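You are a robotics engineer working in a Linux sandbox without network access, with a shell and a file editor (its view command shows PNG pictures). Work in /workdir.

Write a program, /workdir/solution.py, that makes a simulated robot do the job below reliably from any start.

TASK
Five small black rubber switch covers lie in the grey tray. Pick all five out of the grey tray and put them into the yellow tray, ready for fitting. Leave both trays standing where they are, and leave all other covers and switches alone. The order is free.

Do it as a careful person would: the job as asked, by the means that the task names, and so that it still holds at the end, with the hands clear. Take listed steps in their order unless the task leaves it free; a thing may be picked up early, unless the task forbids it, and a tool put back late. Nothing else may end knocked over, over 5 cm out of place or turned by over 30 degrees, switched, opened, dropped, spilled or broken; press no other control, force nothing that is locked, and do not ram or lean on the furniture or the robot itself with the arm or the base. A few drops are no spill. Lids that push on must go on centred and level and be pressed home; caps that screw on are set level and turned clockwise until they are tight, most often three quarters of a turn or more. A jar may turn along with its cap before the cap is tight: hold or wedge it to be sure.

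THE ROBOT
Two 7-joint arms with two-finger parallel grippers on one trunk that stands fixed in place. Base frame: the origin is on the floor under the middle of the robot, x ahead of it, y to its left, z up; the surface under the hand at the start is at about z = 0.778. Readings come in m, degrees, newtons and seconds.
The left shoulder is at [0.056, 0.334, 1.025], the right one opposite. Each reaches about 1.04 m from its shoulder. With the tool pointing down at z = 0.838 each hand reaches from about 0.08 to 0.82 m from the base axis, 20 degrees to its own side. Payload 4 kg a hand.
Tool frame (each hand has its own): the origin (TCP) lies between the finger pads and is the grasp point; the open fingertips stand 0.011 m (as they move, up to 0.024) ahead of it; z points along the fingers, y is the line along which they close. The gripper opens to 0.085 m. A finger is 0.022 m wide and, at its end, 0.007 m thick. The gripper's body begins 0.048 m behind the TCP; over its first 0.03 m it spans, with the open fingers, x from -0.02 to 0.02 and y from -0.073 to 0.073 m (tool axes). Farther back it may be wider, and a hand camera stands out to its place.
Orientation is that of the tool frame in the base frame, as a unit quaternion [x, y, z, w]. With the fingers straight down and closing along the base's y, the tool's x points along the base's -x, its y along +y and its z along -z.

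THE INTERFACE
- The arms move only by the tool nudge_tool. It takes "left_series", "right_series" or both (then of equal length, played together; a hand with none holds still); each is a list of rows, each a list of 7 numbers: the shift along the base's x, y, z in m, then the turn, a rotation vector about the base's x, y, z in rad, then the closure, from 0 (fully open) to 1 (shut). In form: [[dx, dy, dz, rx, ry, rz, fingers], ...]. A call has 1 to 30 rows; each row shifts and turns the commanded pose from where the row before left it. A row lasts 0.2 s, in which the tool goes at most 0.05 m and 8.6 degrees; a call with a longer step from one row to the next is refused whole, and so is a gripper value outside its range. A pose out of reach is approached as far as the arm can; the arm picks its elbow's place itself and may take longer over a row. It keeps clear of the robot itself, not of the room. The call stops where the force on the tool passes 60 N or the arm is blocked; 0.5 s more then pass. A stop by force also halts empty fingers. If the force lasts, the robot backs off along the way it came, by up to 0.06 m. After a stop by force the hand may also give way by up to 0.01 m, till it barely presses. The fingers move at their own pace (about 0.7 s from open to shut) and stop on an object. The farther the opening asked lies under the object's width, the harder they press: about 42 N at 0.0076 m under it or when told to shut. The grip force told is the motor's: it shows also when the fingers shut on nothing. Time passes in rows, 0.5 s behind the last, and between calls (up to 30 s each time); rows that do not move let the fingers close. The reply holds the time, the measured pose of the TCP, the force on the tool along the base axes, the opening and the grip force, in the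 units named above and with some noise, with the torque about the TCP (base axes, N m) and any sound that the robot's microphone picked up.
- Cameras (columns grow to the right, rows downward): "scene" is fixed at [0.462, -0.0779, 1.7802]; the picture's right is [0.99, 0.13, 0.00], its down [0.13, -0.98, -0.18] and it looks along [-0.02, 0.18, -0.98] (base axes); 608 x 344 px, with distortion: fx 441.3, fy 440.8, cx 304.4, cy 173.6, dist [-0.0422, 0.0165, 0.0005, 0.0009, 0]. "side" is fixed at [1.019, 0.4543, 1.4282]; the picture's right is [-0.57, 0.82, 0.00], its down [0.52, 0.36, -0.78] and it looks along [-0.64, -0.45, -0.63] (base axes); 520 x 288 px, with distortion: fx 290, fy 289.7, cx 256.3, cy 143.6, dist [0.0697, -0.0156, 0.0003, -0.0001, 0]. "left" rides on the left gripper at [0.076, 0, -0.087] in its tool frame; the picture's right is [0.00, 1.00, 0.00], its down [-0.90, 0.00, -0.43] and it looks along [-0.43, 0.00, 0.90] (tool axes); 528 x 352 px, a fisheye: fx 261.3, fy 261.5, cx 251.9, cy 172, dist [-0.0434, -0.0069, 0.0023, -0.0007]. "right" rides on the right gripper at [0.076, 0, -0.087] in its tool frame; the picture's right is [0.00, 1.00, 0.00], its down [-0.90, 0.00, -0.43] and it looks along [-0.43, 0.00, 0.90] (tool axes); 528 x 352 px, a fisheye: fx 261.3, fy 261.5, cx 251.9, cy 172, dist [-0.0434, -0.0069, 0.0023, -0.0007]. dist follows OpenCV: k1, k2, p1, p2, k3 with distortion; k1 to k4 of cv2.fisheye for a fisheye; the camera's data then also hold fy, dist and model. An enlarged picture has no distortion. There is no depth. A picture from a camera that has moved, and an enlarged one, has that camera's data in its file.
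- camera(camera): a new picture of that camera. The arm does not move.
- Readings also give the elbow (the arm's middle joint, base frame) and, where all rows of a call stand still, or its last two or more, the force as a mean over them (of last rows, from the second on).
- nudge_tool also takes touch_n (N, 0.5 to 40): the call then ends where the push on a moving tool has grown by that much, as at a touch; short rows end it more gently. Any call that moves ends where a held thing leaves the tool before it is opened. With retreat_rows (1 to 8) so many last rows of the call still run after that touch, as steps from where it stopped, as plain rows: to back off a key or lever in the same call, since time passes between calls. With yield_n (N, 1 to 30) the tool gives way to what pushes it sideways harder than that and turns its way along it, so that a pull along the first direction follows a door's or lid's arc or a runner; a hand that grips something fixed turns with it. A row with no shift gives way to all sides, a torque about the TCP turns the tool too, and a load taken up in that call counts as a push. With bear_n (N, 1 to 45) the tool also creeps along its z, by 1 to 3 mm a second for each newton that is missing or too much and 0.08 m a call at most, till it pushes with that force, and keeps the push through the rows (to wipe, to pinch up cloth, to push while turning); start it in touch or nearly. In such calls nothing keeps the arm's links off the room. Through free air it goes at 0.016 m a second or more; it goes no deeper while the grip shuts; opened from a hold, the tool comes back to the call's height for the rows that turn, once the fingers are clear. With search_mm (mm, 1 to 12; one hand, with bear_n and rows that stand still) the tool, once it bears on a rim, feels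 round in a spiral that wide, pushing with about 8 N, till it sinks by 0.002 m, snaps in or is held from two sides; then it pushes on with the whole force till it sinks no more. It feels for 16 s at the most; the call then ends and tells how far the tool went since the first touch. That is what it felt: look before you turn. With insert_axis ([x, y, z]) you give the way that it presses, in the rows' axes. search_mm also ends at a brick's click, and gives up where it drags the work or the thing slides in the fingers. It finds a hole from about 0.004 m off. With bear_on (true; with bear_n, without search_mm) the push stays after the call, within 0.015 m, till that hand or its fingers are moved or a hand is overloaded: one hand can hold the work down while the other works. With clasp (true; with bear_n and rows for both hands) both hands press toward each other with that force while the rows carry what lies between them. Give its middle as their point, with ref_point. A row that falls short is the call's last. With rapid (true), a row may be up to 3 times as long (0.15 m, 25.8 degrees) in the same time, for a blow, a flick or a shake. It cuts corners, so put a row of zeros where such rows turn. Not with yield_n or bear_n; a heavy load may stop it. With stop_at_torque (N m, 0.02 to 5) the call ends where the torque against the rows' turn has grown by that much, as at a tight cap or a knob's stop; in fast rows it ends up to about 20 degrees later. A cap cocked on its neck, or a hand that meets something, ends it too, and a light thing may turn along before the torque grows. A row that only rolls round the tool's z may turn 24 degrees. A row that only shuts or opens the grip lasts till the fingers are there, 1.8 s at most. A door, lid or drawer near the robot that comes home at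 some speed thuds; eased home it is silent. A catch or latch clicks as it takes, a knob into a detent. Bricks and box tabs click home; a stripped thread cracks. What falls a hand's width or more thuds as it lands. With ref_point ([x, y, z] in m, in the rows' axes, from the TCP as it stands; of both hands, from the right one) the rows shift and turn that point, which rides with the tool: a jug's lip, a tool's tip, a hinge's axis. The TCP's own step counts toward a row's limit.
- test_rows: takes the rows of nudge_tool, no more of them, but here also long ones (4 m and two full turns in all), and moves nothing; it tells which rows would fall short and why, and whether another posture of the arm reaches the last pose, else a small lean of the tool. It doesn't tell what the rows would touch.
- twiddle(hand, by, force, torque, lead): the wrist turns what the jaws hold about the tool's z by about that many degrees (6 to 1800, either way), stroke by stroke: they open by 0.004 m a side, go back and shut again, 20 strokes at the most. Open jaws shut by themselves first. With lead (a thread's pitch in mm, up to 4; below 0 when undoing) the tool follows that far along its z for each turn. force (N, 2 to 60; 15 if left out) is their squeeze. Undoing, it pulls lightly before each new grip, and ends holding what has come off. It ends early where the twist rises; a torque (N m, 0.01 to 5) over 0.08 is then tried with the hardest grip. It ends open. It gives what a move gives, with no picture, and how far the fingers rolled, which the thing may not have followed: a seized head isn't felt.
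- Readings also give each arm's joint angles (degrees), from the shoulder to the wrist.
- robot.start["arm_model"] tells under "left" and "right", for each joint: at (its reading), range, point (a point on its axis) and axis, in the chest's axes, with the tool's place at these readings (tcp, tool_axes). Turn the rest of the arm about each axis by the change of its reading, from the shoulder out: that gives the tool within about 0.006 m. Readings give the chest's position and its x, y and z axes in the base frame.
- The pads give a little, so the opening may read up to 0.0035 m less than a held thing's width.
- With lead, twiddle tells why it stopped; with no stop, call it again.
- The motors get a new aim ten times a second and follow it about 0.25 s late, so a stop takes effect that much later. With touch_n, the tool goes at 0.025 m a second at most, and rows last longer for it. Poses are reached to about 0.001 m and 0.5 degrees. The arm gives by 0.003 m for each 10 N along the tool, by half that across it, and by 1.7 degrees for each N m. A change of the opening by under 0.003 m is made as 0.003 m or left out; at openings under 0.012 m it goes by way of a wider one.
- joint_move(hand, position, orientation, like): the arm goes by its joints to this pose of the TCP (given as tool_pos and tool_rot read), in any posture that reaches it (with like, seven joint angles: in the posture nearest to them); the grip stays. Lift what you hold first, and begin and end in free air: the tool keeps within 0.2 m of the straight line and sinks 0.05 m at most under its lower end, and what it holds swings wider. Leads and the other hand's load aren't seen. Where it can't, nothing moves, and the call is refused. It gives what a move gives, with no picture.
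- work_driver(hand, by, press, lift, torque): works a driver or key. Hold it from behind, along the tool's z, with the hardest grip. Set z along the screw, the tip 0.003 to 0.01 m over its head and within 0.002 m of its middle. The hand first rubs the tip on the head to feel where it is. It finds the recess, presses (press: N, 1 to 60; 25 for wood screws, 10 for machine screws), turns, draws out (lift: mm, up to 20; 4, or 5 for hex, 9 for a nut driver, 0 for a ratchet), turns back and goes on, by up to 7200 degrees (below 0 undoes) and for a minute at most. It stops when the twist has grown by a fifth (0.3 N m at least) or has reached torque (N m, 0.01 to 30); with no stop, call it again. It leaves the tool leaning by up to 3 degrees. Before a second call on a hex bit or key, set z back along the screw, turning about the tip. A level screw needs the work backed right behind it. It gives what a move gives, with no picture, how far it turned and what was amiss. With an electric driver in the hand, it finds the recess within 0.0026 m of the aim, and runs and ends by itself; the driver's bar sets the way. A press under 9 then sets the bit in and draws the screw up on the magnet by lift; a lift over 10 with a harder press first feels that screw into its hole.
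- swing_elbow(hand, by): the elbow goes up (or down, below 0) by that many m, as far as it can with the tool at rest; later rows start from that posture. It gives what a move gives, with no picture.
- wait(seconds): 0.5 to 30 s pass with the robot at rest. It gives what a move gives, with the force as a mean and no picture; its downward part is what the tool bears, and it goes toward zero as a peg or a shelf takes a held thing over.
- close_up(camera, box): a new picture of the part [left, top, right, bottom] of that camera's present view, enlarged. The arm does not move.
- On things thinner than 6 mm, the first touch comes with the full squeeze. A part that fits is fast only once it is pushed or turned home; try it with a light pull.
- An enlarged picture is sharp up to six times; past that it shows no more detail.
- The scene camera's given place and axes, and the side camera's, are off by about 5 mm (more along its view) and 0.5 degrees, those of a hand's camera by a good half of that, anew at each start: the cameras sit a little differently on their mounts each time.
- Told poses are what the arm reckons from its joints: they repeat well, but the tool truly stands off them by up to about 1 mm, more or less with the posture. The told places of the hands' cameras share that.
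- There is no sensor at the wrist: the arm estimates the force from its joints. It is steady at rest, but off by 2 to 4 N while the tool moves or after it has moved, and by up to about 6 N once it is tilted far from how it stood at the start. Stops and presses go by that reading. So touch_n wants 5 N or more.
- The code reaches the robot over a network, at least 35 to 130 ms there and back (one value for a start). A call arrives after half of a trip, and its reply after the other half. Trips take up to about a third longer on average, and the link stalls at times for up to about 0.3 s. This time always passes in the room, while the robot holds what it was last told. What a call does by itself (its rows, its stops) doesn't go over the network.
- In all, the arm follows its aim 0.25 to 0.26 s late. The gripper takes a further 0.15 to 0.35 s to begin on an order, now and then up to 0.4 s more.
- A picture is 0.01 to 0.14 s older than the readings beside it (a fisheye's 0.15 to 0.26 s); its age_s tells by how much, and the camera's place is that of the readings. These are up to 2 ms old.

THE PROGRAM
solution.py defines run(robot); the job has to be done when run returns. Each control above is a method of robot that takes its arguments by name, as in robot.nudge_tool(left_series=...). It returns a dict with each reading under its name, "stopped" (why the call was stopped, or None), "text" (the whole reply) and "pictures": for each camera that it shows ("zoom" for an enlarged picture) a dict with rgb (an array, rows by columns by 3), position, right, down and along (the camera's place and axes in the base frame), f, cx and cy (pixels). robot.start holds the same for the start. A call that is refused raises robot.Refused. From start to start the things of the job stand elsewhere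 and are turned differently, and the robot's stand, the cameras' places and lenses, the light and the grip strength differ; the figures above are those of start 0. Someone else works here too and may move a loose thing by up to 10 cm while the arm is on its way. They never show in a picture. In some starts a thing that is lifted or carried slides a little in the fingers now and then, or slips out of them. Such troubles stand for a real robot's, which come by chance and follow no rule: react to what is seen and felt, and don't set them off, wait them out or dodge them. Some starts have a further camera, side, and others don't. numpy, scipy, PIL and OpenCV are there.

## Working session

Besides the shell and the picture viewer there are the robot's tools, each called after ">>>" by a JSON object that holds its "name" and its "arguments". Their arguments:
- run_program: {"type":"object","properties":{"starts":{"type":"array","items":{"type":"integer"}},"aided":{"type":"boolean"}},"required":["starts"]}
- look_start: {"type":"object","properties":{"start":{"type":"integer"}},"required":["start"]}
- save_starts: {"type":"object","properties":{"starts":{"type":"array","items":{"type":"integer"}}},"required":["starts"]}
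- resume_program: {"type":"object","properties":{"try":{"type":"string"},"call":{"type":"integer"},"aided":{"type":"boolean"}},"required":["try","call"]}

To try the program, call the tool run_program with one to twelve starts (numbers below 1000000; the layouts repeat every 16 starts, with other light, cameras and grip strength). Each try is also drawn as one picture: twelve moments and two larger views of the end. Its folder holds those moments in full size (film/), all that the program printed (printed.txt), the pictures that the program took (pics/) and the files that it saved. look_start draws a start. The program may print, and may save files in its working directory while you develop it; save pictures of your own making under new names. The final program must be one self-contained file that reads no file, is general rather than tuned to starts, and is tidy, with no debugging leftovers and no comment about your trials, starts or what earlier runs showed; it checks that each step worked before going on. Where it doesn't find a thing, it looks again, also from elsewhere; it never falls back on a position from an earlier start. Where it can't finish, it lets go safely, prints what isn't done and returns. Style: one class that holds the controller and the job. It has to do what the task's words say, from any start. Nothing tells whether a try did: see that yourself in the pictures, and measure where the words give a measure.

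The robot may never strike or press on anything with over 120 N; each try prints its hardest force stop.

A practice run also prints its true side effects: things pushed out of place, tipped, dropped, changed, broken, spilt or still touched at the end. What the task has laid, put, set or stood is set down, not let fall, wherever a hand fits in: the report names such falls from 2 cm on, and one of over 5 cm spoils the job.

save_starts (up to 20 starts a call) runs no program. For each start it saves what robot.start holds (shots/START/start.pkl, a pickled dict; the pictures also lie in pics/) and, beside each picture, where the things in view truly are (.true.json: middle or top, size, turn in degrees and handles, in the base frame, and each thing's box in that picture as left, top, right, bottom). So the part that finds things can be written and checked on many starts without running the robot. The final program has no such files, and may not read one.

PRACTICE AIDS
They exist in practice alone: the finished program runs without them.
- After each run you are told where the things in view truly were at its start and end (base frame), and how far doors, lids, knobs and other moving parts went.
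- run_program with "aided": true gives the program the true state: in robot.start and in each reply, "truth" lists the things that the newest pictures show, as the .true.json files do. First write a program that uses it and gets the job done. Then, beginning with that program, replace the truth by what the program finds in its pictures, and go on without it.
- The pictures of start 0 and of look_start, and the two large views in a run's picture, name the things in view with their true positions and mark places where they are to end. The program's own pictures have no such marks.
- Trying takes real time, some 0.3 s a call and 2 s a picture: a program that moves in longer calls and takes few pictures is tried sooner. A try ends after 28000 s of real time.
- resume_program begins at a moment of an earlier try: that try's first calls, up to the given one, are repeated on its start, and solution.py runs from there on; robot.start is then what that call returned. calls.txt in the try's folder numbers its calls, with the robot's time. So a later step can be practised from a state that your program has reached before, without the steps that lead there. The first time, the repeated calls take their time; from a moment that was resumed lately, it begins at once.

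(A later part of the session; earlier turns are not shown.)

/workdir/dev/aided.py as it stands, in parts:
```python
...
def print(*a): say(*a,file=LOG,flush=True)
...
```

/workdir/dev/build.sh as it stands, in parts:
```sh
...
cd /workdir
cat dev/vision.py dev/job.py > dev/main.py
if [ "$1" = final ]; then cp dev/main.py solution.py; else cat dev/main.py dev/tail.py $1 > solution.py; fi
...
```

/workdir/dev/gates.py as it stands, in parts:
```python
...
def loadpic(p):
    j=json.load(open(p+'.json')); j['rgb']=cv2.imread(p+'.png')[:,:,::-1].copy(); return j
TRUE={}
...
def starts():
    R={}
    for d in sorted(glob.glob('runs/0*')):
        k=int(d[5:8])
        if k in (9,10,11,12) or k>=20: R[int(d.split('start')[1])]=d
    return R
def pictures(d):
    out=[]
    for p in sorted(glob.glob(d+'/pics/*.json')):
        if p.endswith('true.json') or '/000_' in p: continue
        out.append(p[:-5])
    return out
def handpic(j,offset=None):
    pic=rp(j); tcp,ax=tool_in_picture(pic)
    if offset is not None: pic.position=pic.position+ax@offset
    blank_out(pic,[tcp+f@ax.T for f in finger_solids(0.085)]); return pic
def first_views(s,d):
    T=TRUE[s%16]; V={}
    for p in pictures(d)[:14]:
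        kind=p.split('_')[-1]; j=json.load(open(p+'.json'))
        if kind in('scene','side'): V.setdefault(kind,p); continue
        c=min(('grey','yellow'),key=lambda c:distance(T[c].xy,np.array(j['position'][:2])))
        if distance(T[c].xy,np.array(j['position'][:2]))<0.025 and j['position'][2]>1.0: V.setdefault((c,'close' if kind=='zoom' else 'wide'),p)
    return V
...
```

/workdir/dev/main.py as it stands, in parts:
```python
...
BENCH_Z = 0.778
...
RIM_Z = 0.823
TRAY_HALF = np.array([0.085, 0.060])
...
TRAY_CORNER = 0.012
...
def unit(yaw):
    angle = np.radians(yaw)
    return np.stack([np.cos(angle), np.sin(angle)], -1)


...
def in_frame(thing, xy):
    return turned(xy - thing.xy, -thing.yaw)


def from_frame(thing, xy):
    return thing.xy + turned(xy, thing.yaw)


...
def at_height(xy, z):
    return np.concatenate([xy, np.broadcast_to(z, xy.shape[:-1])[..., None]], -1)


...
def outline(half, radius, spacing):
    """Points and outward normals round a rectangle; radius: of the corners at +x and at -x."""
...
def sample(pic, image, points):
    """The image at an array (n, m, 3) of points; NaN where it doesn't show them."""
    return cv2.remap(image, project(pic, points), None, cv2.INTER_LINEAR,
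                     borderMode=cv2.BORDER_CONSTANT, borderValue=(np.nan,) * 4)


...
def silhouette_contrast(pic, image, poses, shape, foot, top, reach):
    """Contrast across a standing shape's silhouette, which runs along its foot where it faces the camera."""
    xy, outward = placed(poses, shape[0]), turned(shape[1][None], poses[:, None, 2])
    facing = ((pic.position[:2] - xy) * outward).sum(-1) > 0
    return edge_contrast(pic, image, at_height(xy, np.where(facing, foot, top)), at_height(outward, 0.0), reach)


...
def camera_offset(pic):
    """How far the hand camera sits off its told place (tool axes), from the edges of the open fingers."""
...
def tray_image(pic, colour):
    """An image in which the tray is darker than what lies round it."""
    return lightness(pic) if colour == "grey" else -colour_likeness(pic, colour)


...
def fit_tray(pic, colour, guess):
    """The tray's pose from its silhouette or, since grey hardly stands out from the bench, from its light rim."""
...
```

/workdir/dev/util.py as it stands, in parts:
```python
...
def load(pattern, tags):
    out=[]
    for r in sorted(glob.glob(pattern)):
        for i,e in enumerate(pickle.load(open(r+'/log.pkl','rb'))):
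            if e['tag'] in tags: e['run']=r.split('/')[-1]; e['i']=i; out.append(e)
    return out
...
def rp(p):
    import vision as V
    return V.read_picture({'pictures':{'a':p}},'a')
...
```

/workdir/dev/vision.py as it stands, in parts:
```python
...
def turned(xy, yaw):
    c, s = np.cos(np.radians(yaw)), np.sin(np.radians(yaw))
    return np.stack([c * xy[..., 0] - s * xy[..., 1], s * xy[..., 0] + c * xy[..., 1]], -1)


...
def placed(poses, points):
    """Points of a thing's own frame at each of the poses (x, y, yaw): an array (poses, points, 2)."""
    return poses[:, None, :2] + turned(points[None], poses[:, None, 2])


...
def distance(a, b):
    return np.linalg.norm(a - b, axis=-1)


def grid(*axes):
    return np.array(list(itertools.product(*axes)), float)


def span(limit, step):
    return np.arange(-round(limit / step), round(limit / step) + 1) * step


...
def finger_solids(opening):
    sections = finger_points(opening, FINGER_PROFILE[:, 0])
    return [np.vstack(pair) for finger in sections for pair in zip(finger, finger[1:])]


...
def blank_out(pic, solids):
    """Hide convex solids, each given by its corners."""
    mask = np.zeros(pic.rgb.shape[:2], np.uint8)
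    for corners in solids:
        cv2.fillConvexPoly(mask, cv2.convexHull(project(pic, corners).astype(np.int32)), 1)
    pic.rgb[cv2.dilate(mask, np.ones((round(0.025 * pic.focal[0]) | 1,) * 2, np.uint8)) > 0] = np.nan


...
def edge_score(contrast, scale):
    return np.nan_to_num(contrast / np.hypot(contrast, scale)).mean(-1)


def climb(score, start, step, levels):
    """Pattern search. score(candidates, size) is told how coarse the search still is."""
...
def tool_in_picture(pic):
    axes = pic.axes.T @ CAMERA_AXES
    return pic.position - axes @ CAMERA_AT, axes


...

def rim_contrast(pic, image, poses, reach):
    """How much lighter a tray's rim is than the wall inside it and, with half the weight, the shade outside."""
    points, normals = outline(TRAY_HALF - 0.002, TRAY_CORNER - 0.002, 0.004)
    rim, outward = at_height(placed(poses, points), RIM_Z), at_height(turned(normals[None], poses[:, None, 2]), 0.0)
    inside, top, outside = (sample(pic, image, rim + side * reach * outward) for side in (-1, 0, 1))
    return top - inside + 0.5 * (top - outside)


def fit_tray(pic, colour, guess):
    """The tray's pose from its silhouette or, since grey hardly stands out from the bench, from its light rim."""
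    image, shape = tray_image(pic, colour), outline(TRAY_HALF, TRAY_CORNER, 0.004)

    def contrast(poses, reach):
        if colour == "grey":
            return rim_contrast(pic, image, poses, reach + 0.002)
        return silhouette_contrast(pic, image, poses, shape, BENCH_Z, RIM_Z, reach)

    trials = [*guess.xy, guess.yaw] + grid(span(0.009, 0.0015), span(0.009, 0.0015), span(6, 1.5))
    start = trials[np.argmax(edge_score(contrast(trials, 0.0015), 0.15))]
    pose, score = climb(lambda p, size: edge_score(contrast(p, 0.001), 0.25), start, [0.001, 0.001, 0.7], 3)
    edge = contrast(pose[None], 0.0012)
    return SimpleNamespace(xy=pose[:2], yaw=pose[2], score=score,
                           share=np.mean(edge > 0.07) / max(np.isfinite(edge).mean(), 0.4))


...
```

```bash
cd /workdir && python - <<'E'
import sys; sys.path.insert(0,'dev')
from gates import *
s=317; d=starts()[s]; T=TRUE[s%16]; V=first_views(s,d)
off,_=camera_offset(rp(loadpic(V['grey','close']))); pic=handpic(loadpic(V['yellow','close']),off); t=fit_tray(pic,'yellow',T['yellow'])
image=tray_image(pic,'yellow'); sh=outline(TRAY_HALF,TRAY_CORNER,0.004)
c=silhouette_contrast(pic,image,np.array([[*t.xy,t.yaw]]),sh,BENCH_Z,RIM_Z,0.0012)[0]
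print('cam in tray',in_frame(t,pic.position[:2]))
for side in range(4):
    n=unit(90.*side); m=sh[1]@n>0.99; print(side,'contrast',np.round(np.percentile(c[m],[0,50,100]),2))
    tt=unit(90.*side+90); depth,length=np.roll(TRAY_HALF,side)
    P=(depth+np.arange(-0.006,0.0041,0.001))[:,None,None]*n+np.linspace(-0.7,0.7,30)[None,:,None]*length*tt
    print('   like',np.round(-np.nanmedian(sample(pic,image,at_height(from_frame(t,P),RIM_Z)),1),2))
    rgb=np.nanmedian(sample(pic,pic.rgb,at_height(from_frame(t,P),RIM_Z)),1); print('   rgb in',rgb[3].round(2),'out',rgb[-1].round(2))
E
```

```text
cam in tray [ 0.0001 -0.0024]
0 contrast [0.88 0.97 1.  ]
   like [ 1.    1.    1.    1.    1.    1.    0.97  0.17 -0.   -0.   -0.  ]
   rgb in [1.03 0.83 0.06] out [0.85 0.84 0.83]
1 contrast [0.16 0.48 0.55]
   like [ 1.    1.    1.    1.    0.94  0.34 -0.   -0.   -0.   -0.   -0.  ]
   rgb in [0.93 0.76 0.23] out [0.87 0.86 0.85]
2 contrast [0. 0. 0.]
   like [ 1.    0.85  0.32  0.01 -0.   -0.   -0.   -0.   -0.   -0.   -0.  ]
   rgb in [0.86 0.83 0.76] out [0.93 0.92 0.9 ]
3 contrast [0.15 0.44 0.55]
   like [ 1.    1.    1.    1.    0.96  0.31 -0.   -0.   -0.   -0.   -0.  ]
   rgb in [1.01 0.85 0.27] out [0.69 0.69 0.67]
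```

```bash
cd /workdir && python - <<'E'
v=open('dev/vision.py').read()
def rep(s,a,b):
    assert s.count(a)==1,(s.count(a),a); return s.replace(a,b)
v=rep(v,'return poses[:, None, :2] + turned(points[None], poses[:, None, 2])','return poses[:, None, :2] + turned(points, poses[:, None, 2])')
a=v.index('def rim_contrast('); b=v.index('    edge = contrast(pose[None], 0.0012)')
v=v[:a]+'''def rim_contrast(pic, image, poses, shape, reach):
    """How much lighter a tray's rim is than the wall inside it and, with half the weight, the shade outside."""
    outward = at_height(turned(shape[1], poses[:, None, 2]), 0.0)
    rim = at_height(placed(poses, shape[0]), RIM_Z) - 0.002 * outward
    inside, top, outside = (sample(pic, image, rim + side * reach * outward) for side in (-1, 0, 1))
    return top - inside + 0.5 * (top - outside)


def fit_tray(pic, colour, guess):
    """The tray's pose from its silhouette or, since grey hardly stands out from the bench, from its light rim.

    Its scale in the picture is fitted too, as the camera's distance is known only roughly.
    """
    image = tray_image(pic, colour)
    points, normals = outline(TRAY_HALF, TRAY_CORNER, 0.004)

    def contrast(poses, reach):
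        shape = points * poses[:, 3, None, None], normals
        if colour == "grey":
            return rim_contrast(pic, image, poses, shape, reach + 0.002)
        return silhouette_contrast(pic, image, poses, shape, BENCH_Z, RIM_Z, reach)

    trials = [*guess.xy, guess.yaw, 1] + grid(*[span(0.009, 0.0015)] * 2, span(6, 1.5), span(0.02, 0.02))
    start = trials[np.argmax(edge_score(contrast(trials, 0.0015), 0.15))]
    pose, score = climb(lambda p, size: edge_score(contrast(p, 0.001), 0.25), start, [0.001, 0.001, 0.7, 0.01], 3)
'''+v[b:]
open('dev/vision.py','w').write(v)
E
cat > dev/t_cmp.py <<'E'
import sys,os,time; sys.path.insert(0,'/workdir/dev'); os.chdir('/workdir')
from gates import *
import vision as NEW, vision_v4 as OLD
def one(a):
    s,d=a; T=TRUE[s%16]; V=first_views(s,d); r={'s':s}
    if ('yellow','close') not in V: return r
    off,_=camera_offset(rp(loadpic(V['grey','close'])))
    items=[(c+' '+k,c,handpic(loadpic(V[c,k]),off if k=='close' else None)) for c in ('grey','yellow') for k in ('wide','close') if (c,k) in V]
    held=[p for p in pictures(d) if p.endswith('left') and json.load(open(p+'.json'))['position'][2]<0.99]
    if held and s>=100:
        pic=rp(loadpic(held[-1])); tcp,ax=tool_in_picture(pic); pic.position=pic.position+ax@off
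        blank_out(pic,[tcp+f@ax.T for f in finger_solids(0.0224)+[grid((-0.027,0.027),(-0.011,0.011),(0.003,0.028))]]); items.append(('yellow held','yellow',pic))
    for name,c,pic in items:
        for tag,M in (('old',OLD),('new',NEW)):
            t0=time.process_time(); t=M.fit_tray(pic,c,SimpleNamespace(xy=T[c].xy+[0.002,-0.002],yaw=T[c].yaw+1))
            r['%s err %s'%(name,tag)]=1000*distance(t.xy,T[c].xy); r['%s share %s'%(name,tag)]=t.share
        r['time err']=time.process_time()-t0
    return r
if __name__=='__main__':
    with Pool(2) as p: R=p.map(one,sorted(starts().items()))
    for k in sorted(R[-1]):
        if k=='s' or 'wide share' in k: continue
        L=sorted(((r[k],r['s']) for r in R if k in r),reverse='err' in k)
        print('%-24s'%k,len(L),'med %.2f'%L[len(L)//2][0],' '.join('%.2f(%d)'%x for x in L[:4]))
E
python dev/t_cmp.py
```

```text
grey close err new       92 med 1.25 3.00(25) 2.66(111) 2.57(106) 2.51(27)
grey close err old       92 med 1.12 2.85(111) 2.76(25) 2.57(209) 2.51(27)
grey close share new     92 med 1.00 1.00(0) 1.00(1) 1.00(2) 1.00(3)
grey close share old     92 med 1.00 1.00(0) 1.00(1) 1.00(2) 1.00(3)
grey wide err new        92 med 3.05 6.39(111) 6.36(38) 6.02(103) 5.85(318)
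grey wide err old        92 med 3.20 7.72(111) 6.05(103) 6.01(38) 5.94(318)
time err                 92 med 0.16 0.17(103) 0.17(111) 0.17(5) 0.17(27)
yellow close err new     92 med 1.12 2.85(218) 2.70(111) 2.70(7) 2.57(18)
yellow close err old     92 med 1.25 2.85(218) 2.85(317) 2.70(18) 2.66(111)
yellow close share new   92 med 1.00 0.97(101) 0.97(111) 0.97(117) 0.97(213)
yellow close share old   92 med 1.00 0.76(317) 0.97(101) 0.97(111) 0.97(117)
yellow held err new      54 med 1.60 6.01(102) 5.70(310) 4.91(214) 4.80(212)
yellow held err old      54 med 1.25 6.41(102) 5.85(310) 5.15(214) 5.15(212)
yellow held share new    54 med 1.00 0.79(102) 0.80(214) 0.80(310) 0.87(103)
yellow held share old    54 med 0.91 0.69(317) 0.70(222) 0.71(111) 0.72(142)
yellow wide err new      92 med 2.57 6.36(223) 5.94(19) 5.27(108) 5.26(106)
yellow wide err old      92 med 2.76 6.21(223) 5.94(19) 5.27(108) 5.26(38)
```

```bash
cd /workdir && ls dev && cat dev/build.sh && diff dev/vision.py dev/vision_v4.py; diff dev/job.py dev/job_v4.py
```

```text
aided.py
all.pkl
base.py
build.sh
crops.py
drop.py
drop2.py
ev.sh
exp1.py
feat.pkl
feat.py
feat2.pkl
feat2.py
gates.pkl
gates.py
job.py
job_v1.py
job_v2.py
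job_v3.py
job_v4.py
kin.py
lastgrey.py
logtile.py
m1.png
m2.png
main.py
mkset.py
mont.py
mover.py
pl.sh
plotf.py
scale.pkl
set.pkl
sum.sh
t.png
t111.py
t111b.py
t2.png
t_all.py
t_cal.py
t_cmp.py
t_cov.py
t_drag.py
t_final.py
t_fit.py
t_gloss.py
t_lift.py
t_marg.py
t_plan.py
t_prof.py
t_rim.py
t_scale.py
t_share.py
t_spot.py
t_still.py
t_sure.py
tail.py
tile.py
util.py
v.png
v1.py
v2.py
v3.py
v4.py
view.py
vision.py
vision_old.py
vision_v1.py
vision_v2.py
vision_v3.py
vision_v4.py
#!/bin/sh
cd /workdir
cat dev/vision.py dev/job.py > dev/main.py
if [ "$1" = final ]; then cp dev/main.py solution.py; else cat dev/main.py dev/tail.py $1 > solution.py; fi
python -m py_compile solution.py
94c94
<     return poses[:, None, :2] + turned(points, poses[:, None, 2])
---
>     return poses[:, None, :2] + turned(points[None], poses[:, None, 2])
343c343
< def rim_contrast(pic, image, poses, shape, reach):
---
> def rim_contrast(pic, image, poses, reach):
345,346c345,346
<     outward = at_height(turned(shape[1], poses[:, None, 2]), 0.0)
<     rim = at_height(placed(poses, shape[0]), RIM_Z) - 0.002 * outward
---
>     points, normals = outline(TRAY_HALF - 0.002, TRAY_CORNER - 0.002, 0.004)
>     rim, outward = at_height(placed(poses, points), RIM_Z), at_height(turned(normals[None], poses[:, None, 2]), 0.0)
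352,357c352,353
<     """The tray's pose from its silhouette or, since grey hardly stands out from the bench, from its light rim.
< 
<     Its scale in the picture is fitted too, as the camera's distance is known only roughly.
<     """
<     image = tray_image(pic, colour)
<     points, normals = outline(TRAY_HALF, TRAY_CORNER, 0.004)
---
>     """The tray's pose from its silhouette or, since grey hardly stands out from the bench, from its light rim."""
>     image, shape = tray_image(pic, colour), outline(TRAY_HALF, TRAY_CORNER, 0.004)
360d355
<         shape = points * poses[:, 3, None, None], normals
362c357
<             return rim_contrast(pic, image, poses, shape, reach + 0.002)
---
>             return rim_contrast(pic, image, poses, reach + 0.002)
365c360
<     trials = [*guess.xy, guess.yaw, 1] + grid(*[span(0.009, 0.0015)] * 2, span(6, 1.5), span(0.02, 0.02))
---
>     trials = [*guess.xy, guess.yaw] + grid(span(0.009, 0.0015), span(0.009, 0.0015), span(6, 1.5))
367c362
<     pose, score = climb(lambda p, size: edge_score(contrast(p, 0.001), 0.25), start, [0.001, 0.001, 0.7, 0.01], 3)
---
>     pose, score = climb(lambda p, size: edge_score(contrast(p, 0.001), 0.25), start, [0.001, 0.001, 0.7], 3)
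```

```bash
cd /workdir && dev/build.sh final && cp dev/vision.py dev/vision_v5.py && cp dev/job.py dev/job_v5.py && awk 'length>120' solution.py | wc -l && wc -l solution.py && grep -n -i "truth\|debug\|open(\|pickle\|imwrite" solution.py; sed -n 1,520p solution.py
```

```text
0
1028 solution.py
"""Moves the five rubber covers from the grey tray into the yellow tray.

The trays are spotted with the fixed cameras and measured, like the covers, with a hand camera.
A cover is carried by its plate, with the fingertips just off the floor. One that lies too near a
wall for that is first lifted into the open by its boot or, failing that, raked out with one finger.
A cover that slips out is looked for and picked up again. Lengths are in metres, angles in degrees.
"""
import itertools
from types import SimpleNamespace

import cv2
import numpy as np
from scipy.spatial.transform import Rotation

COVER_COUNT = 5
BENCH_Z = 0.778
TRAY_FLOOR_Z = 0.782
RIM_Z = 0.823
TRAY_HALF = np.array([0.085, 0.060])
TRAY_WALL = 0.003
TRAY_CORNER = 0.012

# A cover's own x runs from the boot to the round end with the screw hole.
COVER_HALF = np.array([0.025, 0.011])
COVER_CORNERS = (0.011, 0.004)
PLATE_HEIGHT = 0.007
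BOOT_AT = np.array([-0.014, 0.0])
BOOT_HEIGHT = 0.020
KNOB_FOOT = 0.014
KNOB_WIDTH = 0.010
TUMBLED_HEIGHT = 0.025
RUBBER_SHADE = -1.42
HOLLOW_SHADE = -2.2

FULL_OPENING = 0.085
CAMERA_AT = np.array([0.0763, 0.0, -0.0867])
CAMERA_AXES = np.array([[0.0, 1.0, 0.0], [-0.9026, 0.0, -0.4304], [-0.4304, 0.0, 0.9026]])
# Distance behind the fingertip, the finger's thickness there and half its width.
FINGER_PROFILE = np.array([[0.000, 0.0075, 0.011], [0.006, 0.0075, 0.011], [0.008, 0.014, 0.011],
                           [0.036, 0.014, 0.011], [0.040, 0.018, 0.0145], [0.046, 0.030, 0.0145],
                           [0.055, 0.040, 0.020], [0.080, 0.065, 0.020]])
SHOULDERS = {"left": np.array([0.06, 0.33, 1.025]), "right": np.array([0.06, -0.33, 1.025])}
PARKED = {"left": np.array([0.35, 0.45, 1.1]), "right": np.array([0.35, -0.45, 1.1])}
POSTURES = {"left": [-20, 5, 0, 100, 0, 75, 20], "right": [20, 5, 0, 100, 0, 75, -20]}
ARM_LENGTH = 0.722
WRIST_TO_TCP = 0.3095
WORK_CENTRE = np.array([0.55, 0.0])

HOVER_Z = RIM_Z + 0.038
CARRY_Z = RIM_Z + 0.008
TOUCH_FORCE = 6
TIP_GAP = 0.0012
# A held cover is kept off the floor, where its rubber would drag the light tray, and let go just above it.
SHIFT_GAP = 0.009
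RELEASE_GAP = 0.003
RELEASE_PLAY = 0.007
RAKE_OPENING = 0.027
SAG = 0.04
HEADROOM = 0.014
LEANS = (0, -3, 3, -6, 6, -9, 9, -12, 12, -16, 16, -20, 20)
GOOD_MERIT = 0.0035
MAX_ROUNDS = 40
# Two staggered rows across the yellow tray leave room for the fingers beside each cover.
SLOTS = np.array([[-0.042, 0.027], [0.042, 0.027], [0.0, 0.027], [-0.021, -0.027], [0.021, -0.027]])


# Geometry

def unit(yaw):
    angle = np.radians(yaw)
    return np.stack([np.cos(angle), np.sin(angle)], -1)


def turned(xy, yaw):
    c, s = np.cos(np.radians(yaw)), np.sin(np.radians(yaw))
    return np.stack([c * xy[..., 0] - s * xy[..., 1], s * xy[..., 0] + c * xy[..., 1]], -1)


def nearest_yaw(yaw, target, period):
    """The yaw, turned by whole periods to lie as near to the target as it can."""
    return target + (yaw - target + period / 2) % period - period / 2


def in_frame(thing, xy):
    return turned(xy - thing.xy, -thing.yaw)


def from_frame(thing, xy):
    return thing.xy + turned(xy, thing.yaw)


def placed(poses, points):
    """Points of a thing's own frame at each of the poses (x, y, yaw): an array (poses, points, 2)."""
    return poses[:, None, :2] + turned(points, poses[:, None, 2])


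def at_height(xy, z):
    return np.concatenate([xy, np.broadcast_to(z, xy.shape[:-1])[..., None]], -1)


def distance(a, b):
    return np.linalg.norm(a - b, axis=-1)


def grid(*axes):
    return np.array(list(itertools.product(*axes)), float)


def span(limit, step):
    return np.arange(-round(limit / step), round(limit / step) + 1) * step


def ramp(value, low, high):
    return np.clip((value - low) / (high - low), 0, 1)


def box_distance(xy, half):
    """Signed distance from a rectangle, below zero inside."""
    excess = np.abs(xy) - half
    return np.linalg.norm(np.maximum(excess, 0), axis=-1) + np.minimum(excess.max(-1), 0)


def outline(half, radius, spacing):
    """Points and outward normals round a rectangle; radius: of the corners at +x and at -x."""
    points, normals = [], []
    radii = np.broadcast_to(radius, 2)[[0, 1, 1, 0]]
    centres = np.array([[1, 1], [-1, 1], [-1, -1], [1, -1]]) * (half - radii[:, None])
    for k in range(4):
        count = max(1, round(radii[k] * np.pi / 2 / spacing))
        arc = unit(90 * (k + (np.arange(count) + 0.5) / count))
        side, following = unit(90.0 * (k + 1)), (k + 1) % 4
        a, b = centres[k] + radii[k] * side, centres[following] + radii[following] * side
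        count = round(distance(a, b) / spacing)
        share = (np.arange(count)[:, None] + 0.5) / max(count, 1)
        points += [centres[k] + radii[k] * arc, a + share * (b - a)]
        normals += [arc, np.tile(side, (count, 1))]
    return np.vstack(points), np.vstack(normals)


def orientation(yaw, lean):
    """Fingers down and closing across yaw; lean swings their tips toward yaw."""
    return Rotation.from_euler("ZY", [yaw, 180 - lean], degrees=True)


def tip_ahead(opening):
    """How far the fingertips stand ahead of the TCP: they swing forward as they shut."""
    return np.sqrt(0.0575 ** 2 - (opening / 2 - 0.0056) ** 2) - 0.0332


def finger_points(opening, behind):
    """Cross-sections of the fingers, so far behind their tips: an array (2, sections, points, 3) in the tool frame."""
    x, y = np.array([(x, y) for x in span(1, 0.5) for y in (0, 0.5, 1) if abs(x) == 1 or y != 0.5]).T
    thickness, half_width = (np.interp(behind, FINGER_PROFILE[:, 0], size)[:, None] for size in FINGER_PROFILE.T[1:])
    sections = np.stack([x * half_width, opening / 2 + y * thickness], -1)
    finger = at_height(sections, tip_ahead(opening) - behind[:, None])
    return np.stack([finger, finger * [1, -1, 1]])


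def finger_solids(opening):
    sections = finger_points(opening, FINGER_PROFILE[:, 0])
    return [np.vstack(pair) for finger in sections for pair in zip(finger, finger[1:])]


def tray_solid(tray):
    corners = grid(*[(-half, half) for half in TRAY_HALF], (BENCH_Z, RIM_Z))
    return at_height(from_frame(tray, corners[:, :2]), corners[:, 2])


def tray_at(xy, trays):
    return next((tray for tray in trays if box_distance(in_frame(tray, xy), TRAY_HALF) < 0), None)


# Pictures

def read_picture(reply, camera):
    """A picture with its camera's data, balanced so that the pale bench is white."""
    shot = reply["pictures"][camera]
    rgb = cv2.GaussianBlur(shot["rgb"].astype(np.float32), (0, 0), 0.7)
    paleness = rgb.min(2)
    rgb /= np.maximum(np.median(rgb[paleness >= np.percentile(paleness, 88)], 0), 1.0)
    return SimpleNamespace(
        rgb=rgb, position=np.array(shot["position"], float),
        axes=np.array([shot["right"], shot["down"], shot["along"]], float),
        focal=np.array([shot["f"], shot.get("fy", shot["f"])]), centre=np.array([shot["cx"], shot["cy"]]),
        model=shot.get("model"), dist=shot.get("dist"))


def project(pic, points):
    local = (points - pic.position) @ pic.axes.T
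    xy = local[..., :2] / np.maximum(local[..., 2:], 1e-3)
    r2 = (xy ** 2).sum(-1, keepdims=True)
    if pic.model == "fisheye":
        r = np.sqrt(r2) + 1e-9
        theta = np.arctan(r)
        xy = xy * theta * np.polyval([*pic.dist[::-1], 1], theta ** 2) / r
    elif pic.dist is not None:
        xy = xy * np.polyval([pic.dist[4], pic.dist[1], pic.dist[0], 1], np.minimum(r2, 2))
    return np.clip(xy * pic.focal + pic.centre, -1e4, 1e4).astype(np.float32)


def sample(pic, image, points):
    """The image at an array (n, m, 3) of points; NaN where it doesn't show them."""
    return cv2.remap(image, project(pic, points), None, cv2.INTER_LINEAR,
                     borderMode=cv2.BORDER_CONSTANT, borderValue=(np.nan,) * 4)


def blank_out(pic, solids):
    """Hide convex solids, each given by its corners."""
    mask = np.zeros(pic.rgb.shape[:2], np.uint8)
    for corners in solids:
        cv2.fillConvexPoly(mask, cv2.convexHull(project(pic, corners).astype(np.int32)), 1)
    pic.rgb[cv2.dilate(mask, np.ones((round(0.025 * pic.focal[0]) | 1,) * 2, np.uint8)) > 0] = np.nan


def plan_cells(centre, radius, cell):
    return np.stack(np.meshgrid(span(radius, cell), span(radius, cell)), -1) + centre


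def lightness(pic):
    """Log of the brightest channel: near 0 on the bench and below -1.5 on black rubber."""
    return np.log(pic.rgb.max(-1) + 0.05)


def rubber_image(pic):
    """Like lightness, but colour counts as light, so that even shiny rubber is darker than a coloured tray."""
    return np.log(pic.rgb.max(-1) + np.ptp(pic.rgb, axis=-1) + 0.05)


def colour_likeness(pic, colour):
    red, green, blue = np.moveaxis(pic.rgb, -1, 0)
    top = pic.rgb.max(-1) + 0.03
    if colour == "yellow":
        return ramp((green - blue) / top, 0.1, 0.45) * ramp((red - green) / top, -0.1, 0.05)
    if colour == "green":
        return ramp((green - np.maximum(red, blue)) / top, 0.05, 0.5)
    return ramp(np.ptp(pic.rgb, axis=-1) / top, 0.4, 0.2) * ramp(top, 0.85, 0.65)


def edge_contrast(pic, image, points, normals, reach):
    return sample(pic, image, points + reach * normals) - sample(pic, image, points - reach * normals)


def silhouette_contrast(pic, image, poses, shape, foot, top, reach):
    """Contrast across a standing shape's silhouette, which runs along its foot where it faces the camera."""
    xy, outward = placed(poses, shape[0]), turned(shape[1][None], poses[:, None, 2])
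    facing = ((pic.position[:2] - xy) * outward).sum(-1) > 0
    return edge_contrast(pic, image, at_height(xy, np.where(facing, foot, top)), at_height(outward, 0.0), reach)


def edge_score(contrast, scale):
    return np.nan_to_num(contrast / np.hypot(contrast, scale)).mean(-1)


def climb(score, start, step, levels):
    """Pattern search. score(candidates, size) is told how coarse the search still is."""
    moves = grid(*[(0, -s, s) for s in step])
    best = np.array(start, float)
    for size in 0.5 ** np.arange(levels):
        for _ in range(8):
            values = score(best + size * moves, size)
            winner = int(np.argmax(values))
            best = best + size * moves[winner]
            if winner == 0:
                break
    return best, values[winner]


def match_outline(plan, cell, shape, scale):
    """For each cell of a plan view: how well a dark shape centred there fits, and at which yaw."""
    points, normals = shape
    slopes = np.nan_to_num(np.gradient(plan))[::-1]
    slopes = (slopes / np.sqrt((slopes ** 2).sum(0) + scale ** 2)).astype(np.float32)
    size = int(distance(points, 0).max() / cell) + 2
    yaws = np.arange(0.0, 180.0, 5.0)
    scores = np.zeros((len(yaws), *plan.shape), np.float32)
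    for score, yaw in zip(scores, yaws):
        columns, rows = (np.round(turned(points, yaw) / cell).astype(int) + size).T
        for slope, weights in zip(slopes, turned(normals, yaw).T):
            kernel = np.zeros((2 * size + 1,) * 2, np.float32)
            np.add.at(kernel, (rows, columns), weights / len(points))
            score += cv2.filter2D(slope, -1, kernel, borderType=cv2.BORDER_CONSTANT)
    return scores.max(0), yaws[scores.argmax(0)]


def peaks(score, yaws, cells, least, apart):
    """Rough poses at the summits of a score map, the best first."""
    found = []
    while score.max() > least:
        at = np.unravel_index(score.argmax(), score.shape)
        found.append(SimpleNamespace(xy=cells[at], yaw=yaws[at]))
        score = np.where(distance(cells, cells[at]) < apart, 0, score)
    return found


def tool_in_picture(pic):
    axes = pic.axes.T @ CAMERA_AXES
    return pic.position - axes @ CAMERA_AT, axes


def camera_offset(pic):
    """How far the hand camera sits off its told place (tool axes), from the edges of the open fingers."""
    edges = [((0.011, 0.007, -0.005), (0.011, 0.007, -0.010), (0, 1, 0), 4),
             ((0.0103, 0.001, -0.0018), (0.0103, 0.0065, -0.0018), (0.83, 0, 0.55), 12),
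             ((0.006, 0, 0), (-0.006, 0, 0), (0, -1, 0), 10),
             ((-0.011, 0, -0.007), (-0.011, 0, -0.025), (0, -1, 0), 10)]
    points = np.vstack([np.linspace(a, b, n) for a, b, _, n in edges]) + [0, 0.0426, 0.011]
    normals = np.vstack([np.tile(normal, (n, 1)) for _, _, normal, n in edges])
    points, normals = (np.vstack([one, one * [1, -1, 1]]) for one in (points, normals))
    tcp, axes = tool_in_picture(pic)
    image = pic.rgb.max(-1)

    def contrast(offsets, reach):
        return edge_contrast(pic, image, tcp + (points - offsets[:, None]) @ axes.T, normals @ axes.T, reach)

    trials = grid(*[span(0.012, 0.0015)] * 3)
    start = trials[np.argmax(edge_score(contrast(trials, 0.0013), 0.2))]
    offset, _ = climb(lambda o, size: edge_score(contrast(o, max(0.001 * size, 0.0003)), 0.4), start, [0.001] * 3, 5)
    return offset, np.mean(contrast(offset[None], 0.0006) > 0.12)


# Finding trays

def tray_image(pic, colour):
    """An image in which the tray is darker than what lies round it."""
    return lightness(pic) if colour == "grey" else -colour_likeness(pic, colour)


def spot_trays(pic, colour, centre, radius, least):
    """Rough poses of what has a tray's outline, that colour inside and bright bench round it."""
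    cell = 0.004
    cells = plan_cells(centre, radius, cell)
    points = at_height(cells, RIM_Z)
    blur = cell * pic.focal[0] / abs(pic.position[2] - RIM_Z) / 2
    plan = sample(pic, cv2.GaussianBlur(tray_image(pic, colour), (0, 0), blur), points)
    score, yaws = match_outline(plan, cell, outline(TRAY_HALF - 0.001, TRAY_CORNER, cell), 0.06)
    like, bench = (np.nan_to_num(sample(pic, image, points), nan=0.5)
                   for image in (colour_likeness(pic, colour), ramp(pic.rgb.max(-1), 0.4, 0.7)))
    ring = np.abs(distance(plan_cells(0, 0.12, cell), 0) - 0.11) < 0.01
    score *= ramp(cv2.blur(like, (20, 20)), 0.1, 0.55) * ramp(cv2.filter2D(bench, -1, ring / ring.sum()), 0, 0.7)
    return peaks(score, yaws, cells, least, 0.1)


def rim_contrast(pic, image, poses, shape, reach):
    """How much lighter a tray's rim is than the wall inside it and, with half the weight, the shade outside."""
    outward = at_height(turned(shape[1], poses[:, None, 2]), 0.0)
    rim = at_height(placed(poses, shape[0]), RIM_Z) - 0.002 * outward
    inside, top, outside = (sample(pic, image, rim + side * reach * outward) for side in (-1, 0, 1))
    return top - inside + 0.5 * (top - outside)


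def fit_tray(pic, colour, guess):
    """The tray's pose from its silhouette or, since grey hardly stands out from the bench, from its light rim.

    Its scale in the picture is fitted too, as the camera's distance is known only roughly.
    """
    image = tray_image(pic, colour)
    points, normals = outline(TRAY_HALF, TRAY_CORNER, 0.004)

    def contrast(poses, reach):
        shape = points * poses[:, 3, None, None], normals
        if colour == "grey":
            return rim_contrast(pic, image, poses, shape, reach + 0.002)
        return silhouette_contrast(pic, image, poses, shape, BENCH_Z, RIM_Z, reach)

    trials = [*guess.xy, guess.yaw, 1] + grid(*[span(0.009, 0.0015)] * 2, span(6, 1.5), span(0.02, 0.02))
    start = trials[np.argmax(edge_score(contrast(trials, 0.0015), 0.15))]
    pose, score = climb(lambda p, size: edge_score(contrast(p, 0.001), 0.25), start, [0.001, 0.001, 0.7, 0.01], 3)
    edge = contrast(pose[None], 0.0012)
    return SimpleNamespace(xy=pose[:2], yaw=pose[2], score=score,
                           share=np.mean(edge > 0.07) / max(np.isfinite(edge).mean(), 0.4))


def find_tray(pic, colour, last, share):
    """The tray at or near its last known pose; None unless that share of the edge in view is borne out."""
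    guesses = [last] + spot_trays(pic, colour, last.xy, 0.25, 0.2)[:2]
    tray = max((fit_tray(pic, colour, guess) for guess in guesses), key=lambda fit: fit.score)
    tray.yaw = nearest_yaw(tray.yaw, last.yaw, 180)
    return tray if tray.share > share else None


# Finding covers

def ring_lightness(pic, image, centre, radii, z):
    values = sample(pic, image, at_height(centre + np.multiply.outer(radii, unit(np.arange(0, 360, 15))), z))
    return np.median(np.nan_to_num(values))


def shades(pic, image, thing, half):
    """The image all over a rectangle in the thing's frame; 0 where it isn't shown."""
    xy = from_frame(thing, grid(span(half[0], 0.001), span(half[1], 0.001)))
    return np.nan_to_num(sample(pic, image, at_height(xy[None], TRAY_FLOOR_Z + 0.01)))


def darkest(pic, image, cover):
    return np.percentile(shades(pic, image, cover, COVER_HALF - 0.003), 1)


def fit_cover(pic, image, xy, yaw, floor, upright=True):
    """A cover fitted to the edges near a rough pose. The plate of a tumbled one lies higher."""
    shape = outline(COVER_HALF, COVER_CORNERS, 0.002)
    foot, top = (0.001, np.where(shape[0][:, 0] > 0, 1, 0.5) * PLATE_HEIGHT) if upright else (0.007, 0.014)

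    def score(poses, size):
        reach = max(0.0015 * size, 0.0007)
        return edge_score(silhouette_contrast(pic, image, poses, shape, floor + foot, floor + top, reach), 0.3)

    pose, value = climb(score, [*xy, yaw], [0.001, 0.001, 3.0], 4)
    return SimpleNamespace(xy=pose[:2], yaw=pose[2], half=COVER_HALF, floor=floor, upright=upright, score=value)


def floor_at(xy, trays):
    return TRAY_FLOOR_Z if tray_at(xy, trays) else BENCH_Z


def outlined_covers(pic, cells, cell, trays):
    """The covers whose whole outline shows."""
    image = rubber_image(pic)
    plan = sample(pic, image, at_height(cells, TRAY_FLOOR_Z + 0.004))
    score, yaws = match_outline(plan, cell, outline(COVER_HALF, 0.007, 2 * cell), 0.06)
    fits = []
    for guess in peaks(score, yaws, cells, 0.45, 0.015):
        if darkest(pic, image, guess) > RUBBER_SHADE + 0.1:
            continue
        # Only the hollow underside is darker than the boot. On top, the boot's end is the squarer and the darker one.
        floor = floor_at(guess.xy, trays)
        upright = darkest(pic, image, fit_cover(pic, image, guess.xy, guess.yaw, floor)) > HOLLOW_SHADE
        ends = [ring_lightness(pic, image, from_frame(guess, end * BOOT_AT), [0.0065, 0.008], floor + 0.008)
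                for end in (1, -1)]
        ways = [fit_cover(pic, image, guess.xy, guess.yaw + turn, floor, upright) for turn in (0, 180)]
        fits.append(ways[np.argmax([way.score - 0.3 * upright * end for way, end in zip(ways, ends)])])
    covers = []
    for cover in sorted(fits, key=lambda fit: -fit.score):
        spine = from_frame(cover, np.outer(span(0.018, 0.006), [1, 0]))
        plain = cover.score > (0.5 if darkest(pic, image, cover) < RUBBER_SHADE else 0.6)
        if plain and all(box_distance(in_frame(other, spine), other.half).min() > 0.002 for other in covers):
            covers.append(cover)
    return covers


def dark_patches(pic, cells, cell, trays, known):
    """Black things other than the known covers, such as a cover that has tumbled."""
    z = TRAY_FLOOR_Z + 0.008
    plan = np.nan_to_num(sample(pic, rubber_image(pic), at_height(cells, z)))
    # The shade along a wall is longer than any cover, so it stays in the background.
    line = np.ones((1, round(0.065 / cell)), np.uint8)
    background = np.minimum(*[cv2.morphologyEx(plan, cv2.MORPH_CLOSE, kernel) for kernel in (line, line.T)])
    dark = (plan < background - 0.25) & (plan < -1.0)
    at_rim = pic.position[:2] + (cells - pic.position[:2]) * (pic.position[2] - RIM_Z) / (pic.position[2] - z)
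    for tray in trays:
        low, high = (box_distance(in_frame(tray, xy), TRAY_HALF) for xy in (cells, at_rim))
        dark &= (np.maximum(low, high) < -TRAY_WALL) | (np.minimum(low, high) > 0)
    for cover in known:
        dark &= box_distance(in_frame(cover, cells), cover.half) > 0.002
    disc = cv2.getStructuringElement(cv2.MORPH_ELLIPSE, (round(0.005 / cell),) * 2)
    dark = cv2.morphologyEx(cv2.morphologyEx(dark.astype(np.uint8), cv2.MORPH_OPEN, disc), cv2.MORPH_CLOSE, disc)
    count, labels = cv2.connectedComponents(dark)
    patches = []
    for patch in (labels == label for label in range(1, count)):
        if (patch & (plan < RUBBER_SHADE) & (plan < background - 0.4)).sum() * cell ** 2 > 1e-4:
            xy, size, yaw = cv2.minAreaRect(cells[patch].astype(np.float32))
            patches.append(SimpleNamespace(xy=np.array(xy), yaw=yaw + 90 * (size[1] > size[0]), upright=False,
                                           half=np.sort(size)[::-1] / 2, floor=floor_at(np.array(xy), trays)))
    return patches


def find_black_things(pic, centre, radius, trays):
    cell = 0.001
    nearest = min(trays, key=lambda tray: box_distance(in_frame(tray, centre), TRAY_HALF))
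    covers = outlined_covers(pic, plan_cells(centre, radius, cell), cell, trays)
    along_walls = centre + turned(plan_cells(0, radius, cell), nearest.yaw)
    return covers + dark_patches(pic, along_walls, cell, trays, covers)


# Planning. A grip is given in the frame of its cover, so that it also serves where the cover is put.

def clearance(poses, points, floor, home, trays, things):
    """For each pose, the least gap between the points and the walls and things. home: the tray they are in."""
    xy, z = placed(poses, points[:, :2]), floor + points[:, 2]
    gaps = []
    for tray in trays:
        outside = box_distance(in_frame(tray, xy), TRAY_HALF)
        gaps.append((-outside - TRAY_WALL if tray is home else outside, z - RIM_Z))
    for thing in things:
        local, height = in_frame(thing, xy), z - thing.floor
        gaps.append((box_distance(local, thing.half), height - (PLATE_HEIGHT if thing.upright else TUMBLED_HEIGHT)))
        if thing.upright:
            radius = np.interp(height, [0.004, KNOB_FOOT], [COVER_HALF[1], KNOB_WIDTH / 2])
            gaps.append((distance(local, BOOT_AT) - radius, height - BOOT_HEIGHT))
    return np.min([np.maximum(beside, 3 * above).min(-1) for beside, above in gaps], 0)


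def pose_of(thing):
    return np.array([*thing.xy, thing.yaw])


def body_points(cover):
    return at_height(outline(cover.half, 0.004, 0.004)[0], 0.003)


def grip_tcp(grip):
    """The TCP that puts the tips of the shut fingers at the grip's place and height."""
    return at_height(grip.at, grip.height) - orientation(grip.turn, grip.lean).apply([0, 0, tip_ahead(grip.width)])


def grip_points(grip, opening):
    fingers = finger_points(opening, np.arange(0, 0.05, 0.002)).reshape(-1, 3)
    return grip_tcp(grip) + orientation(grip.turn, grip.lean).apply(fingers)


def grip_options(cover):
    """Ways to take the cover, the best first. Only a deep one, down to the floor, is fit for carrying."""
    length, width = 2 * cover.half
    ways = [((x, 0), 0, width, 0.1 * abs(x - 0.002)) for x in (0.002, -0.004, 0.008, 0.014, -0.014)]
    ways += [((0, y), 90, length, 0.002 + 0.1 * abs(y)) for y in (0, -0.005, 0.005)]
    ways = [(*way, cost + extra, height) for height, extra in ((TIP_GAP, 0), (0.004, 0.001)) for *way, cost in ways]
    if cover.upright:
        ways += [(BOOT_AT + aside * unit(turn), turn, KNOB_WIDTH, 0.2 * abs(aside) - 0.001, KNOB_FOOT)
                 for turn in range(0, 180, 30) for aside in (0, -0.004, 0.004)]
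    return [SimpleNamespace(cover=cover, at=np.array(at, float), turn=turn, lean=0, width=size, opening=size + play,
                            height=height, deep=height == TIP_GAP, cost=cost + 0.01 * play)
```

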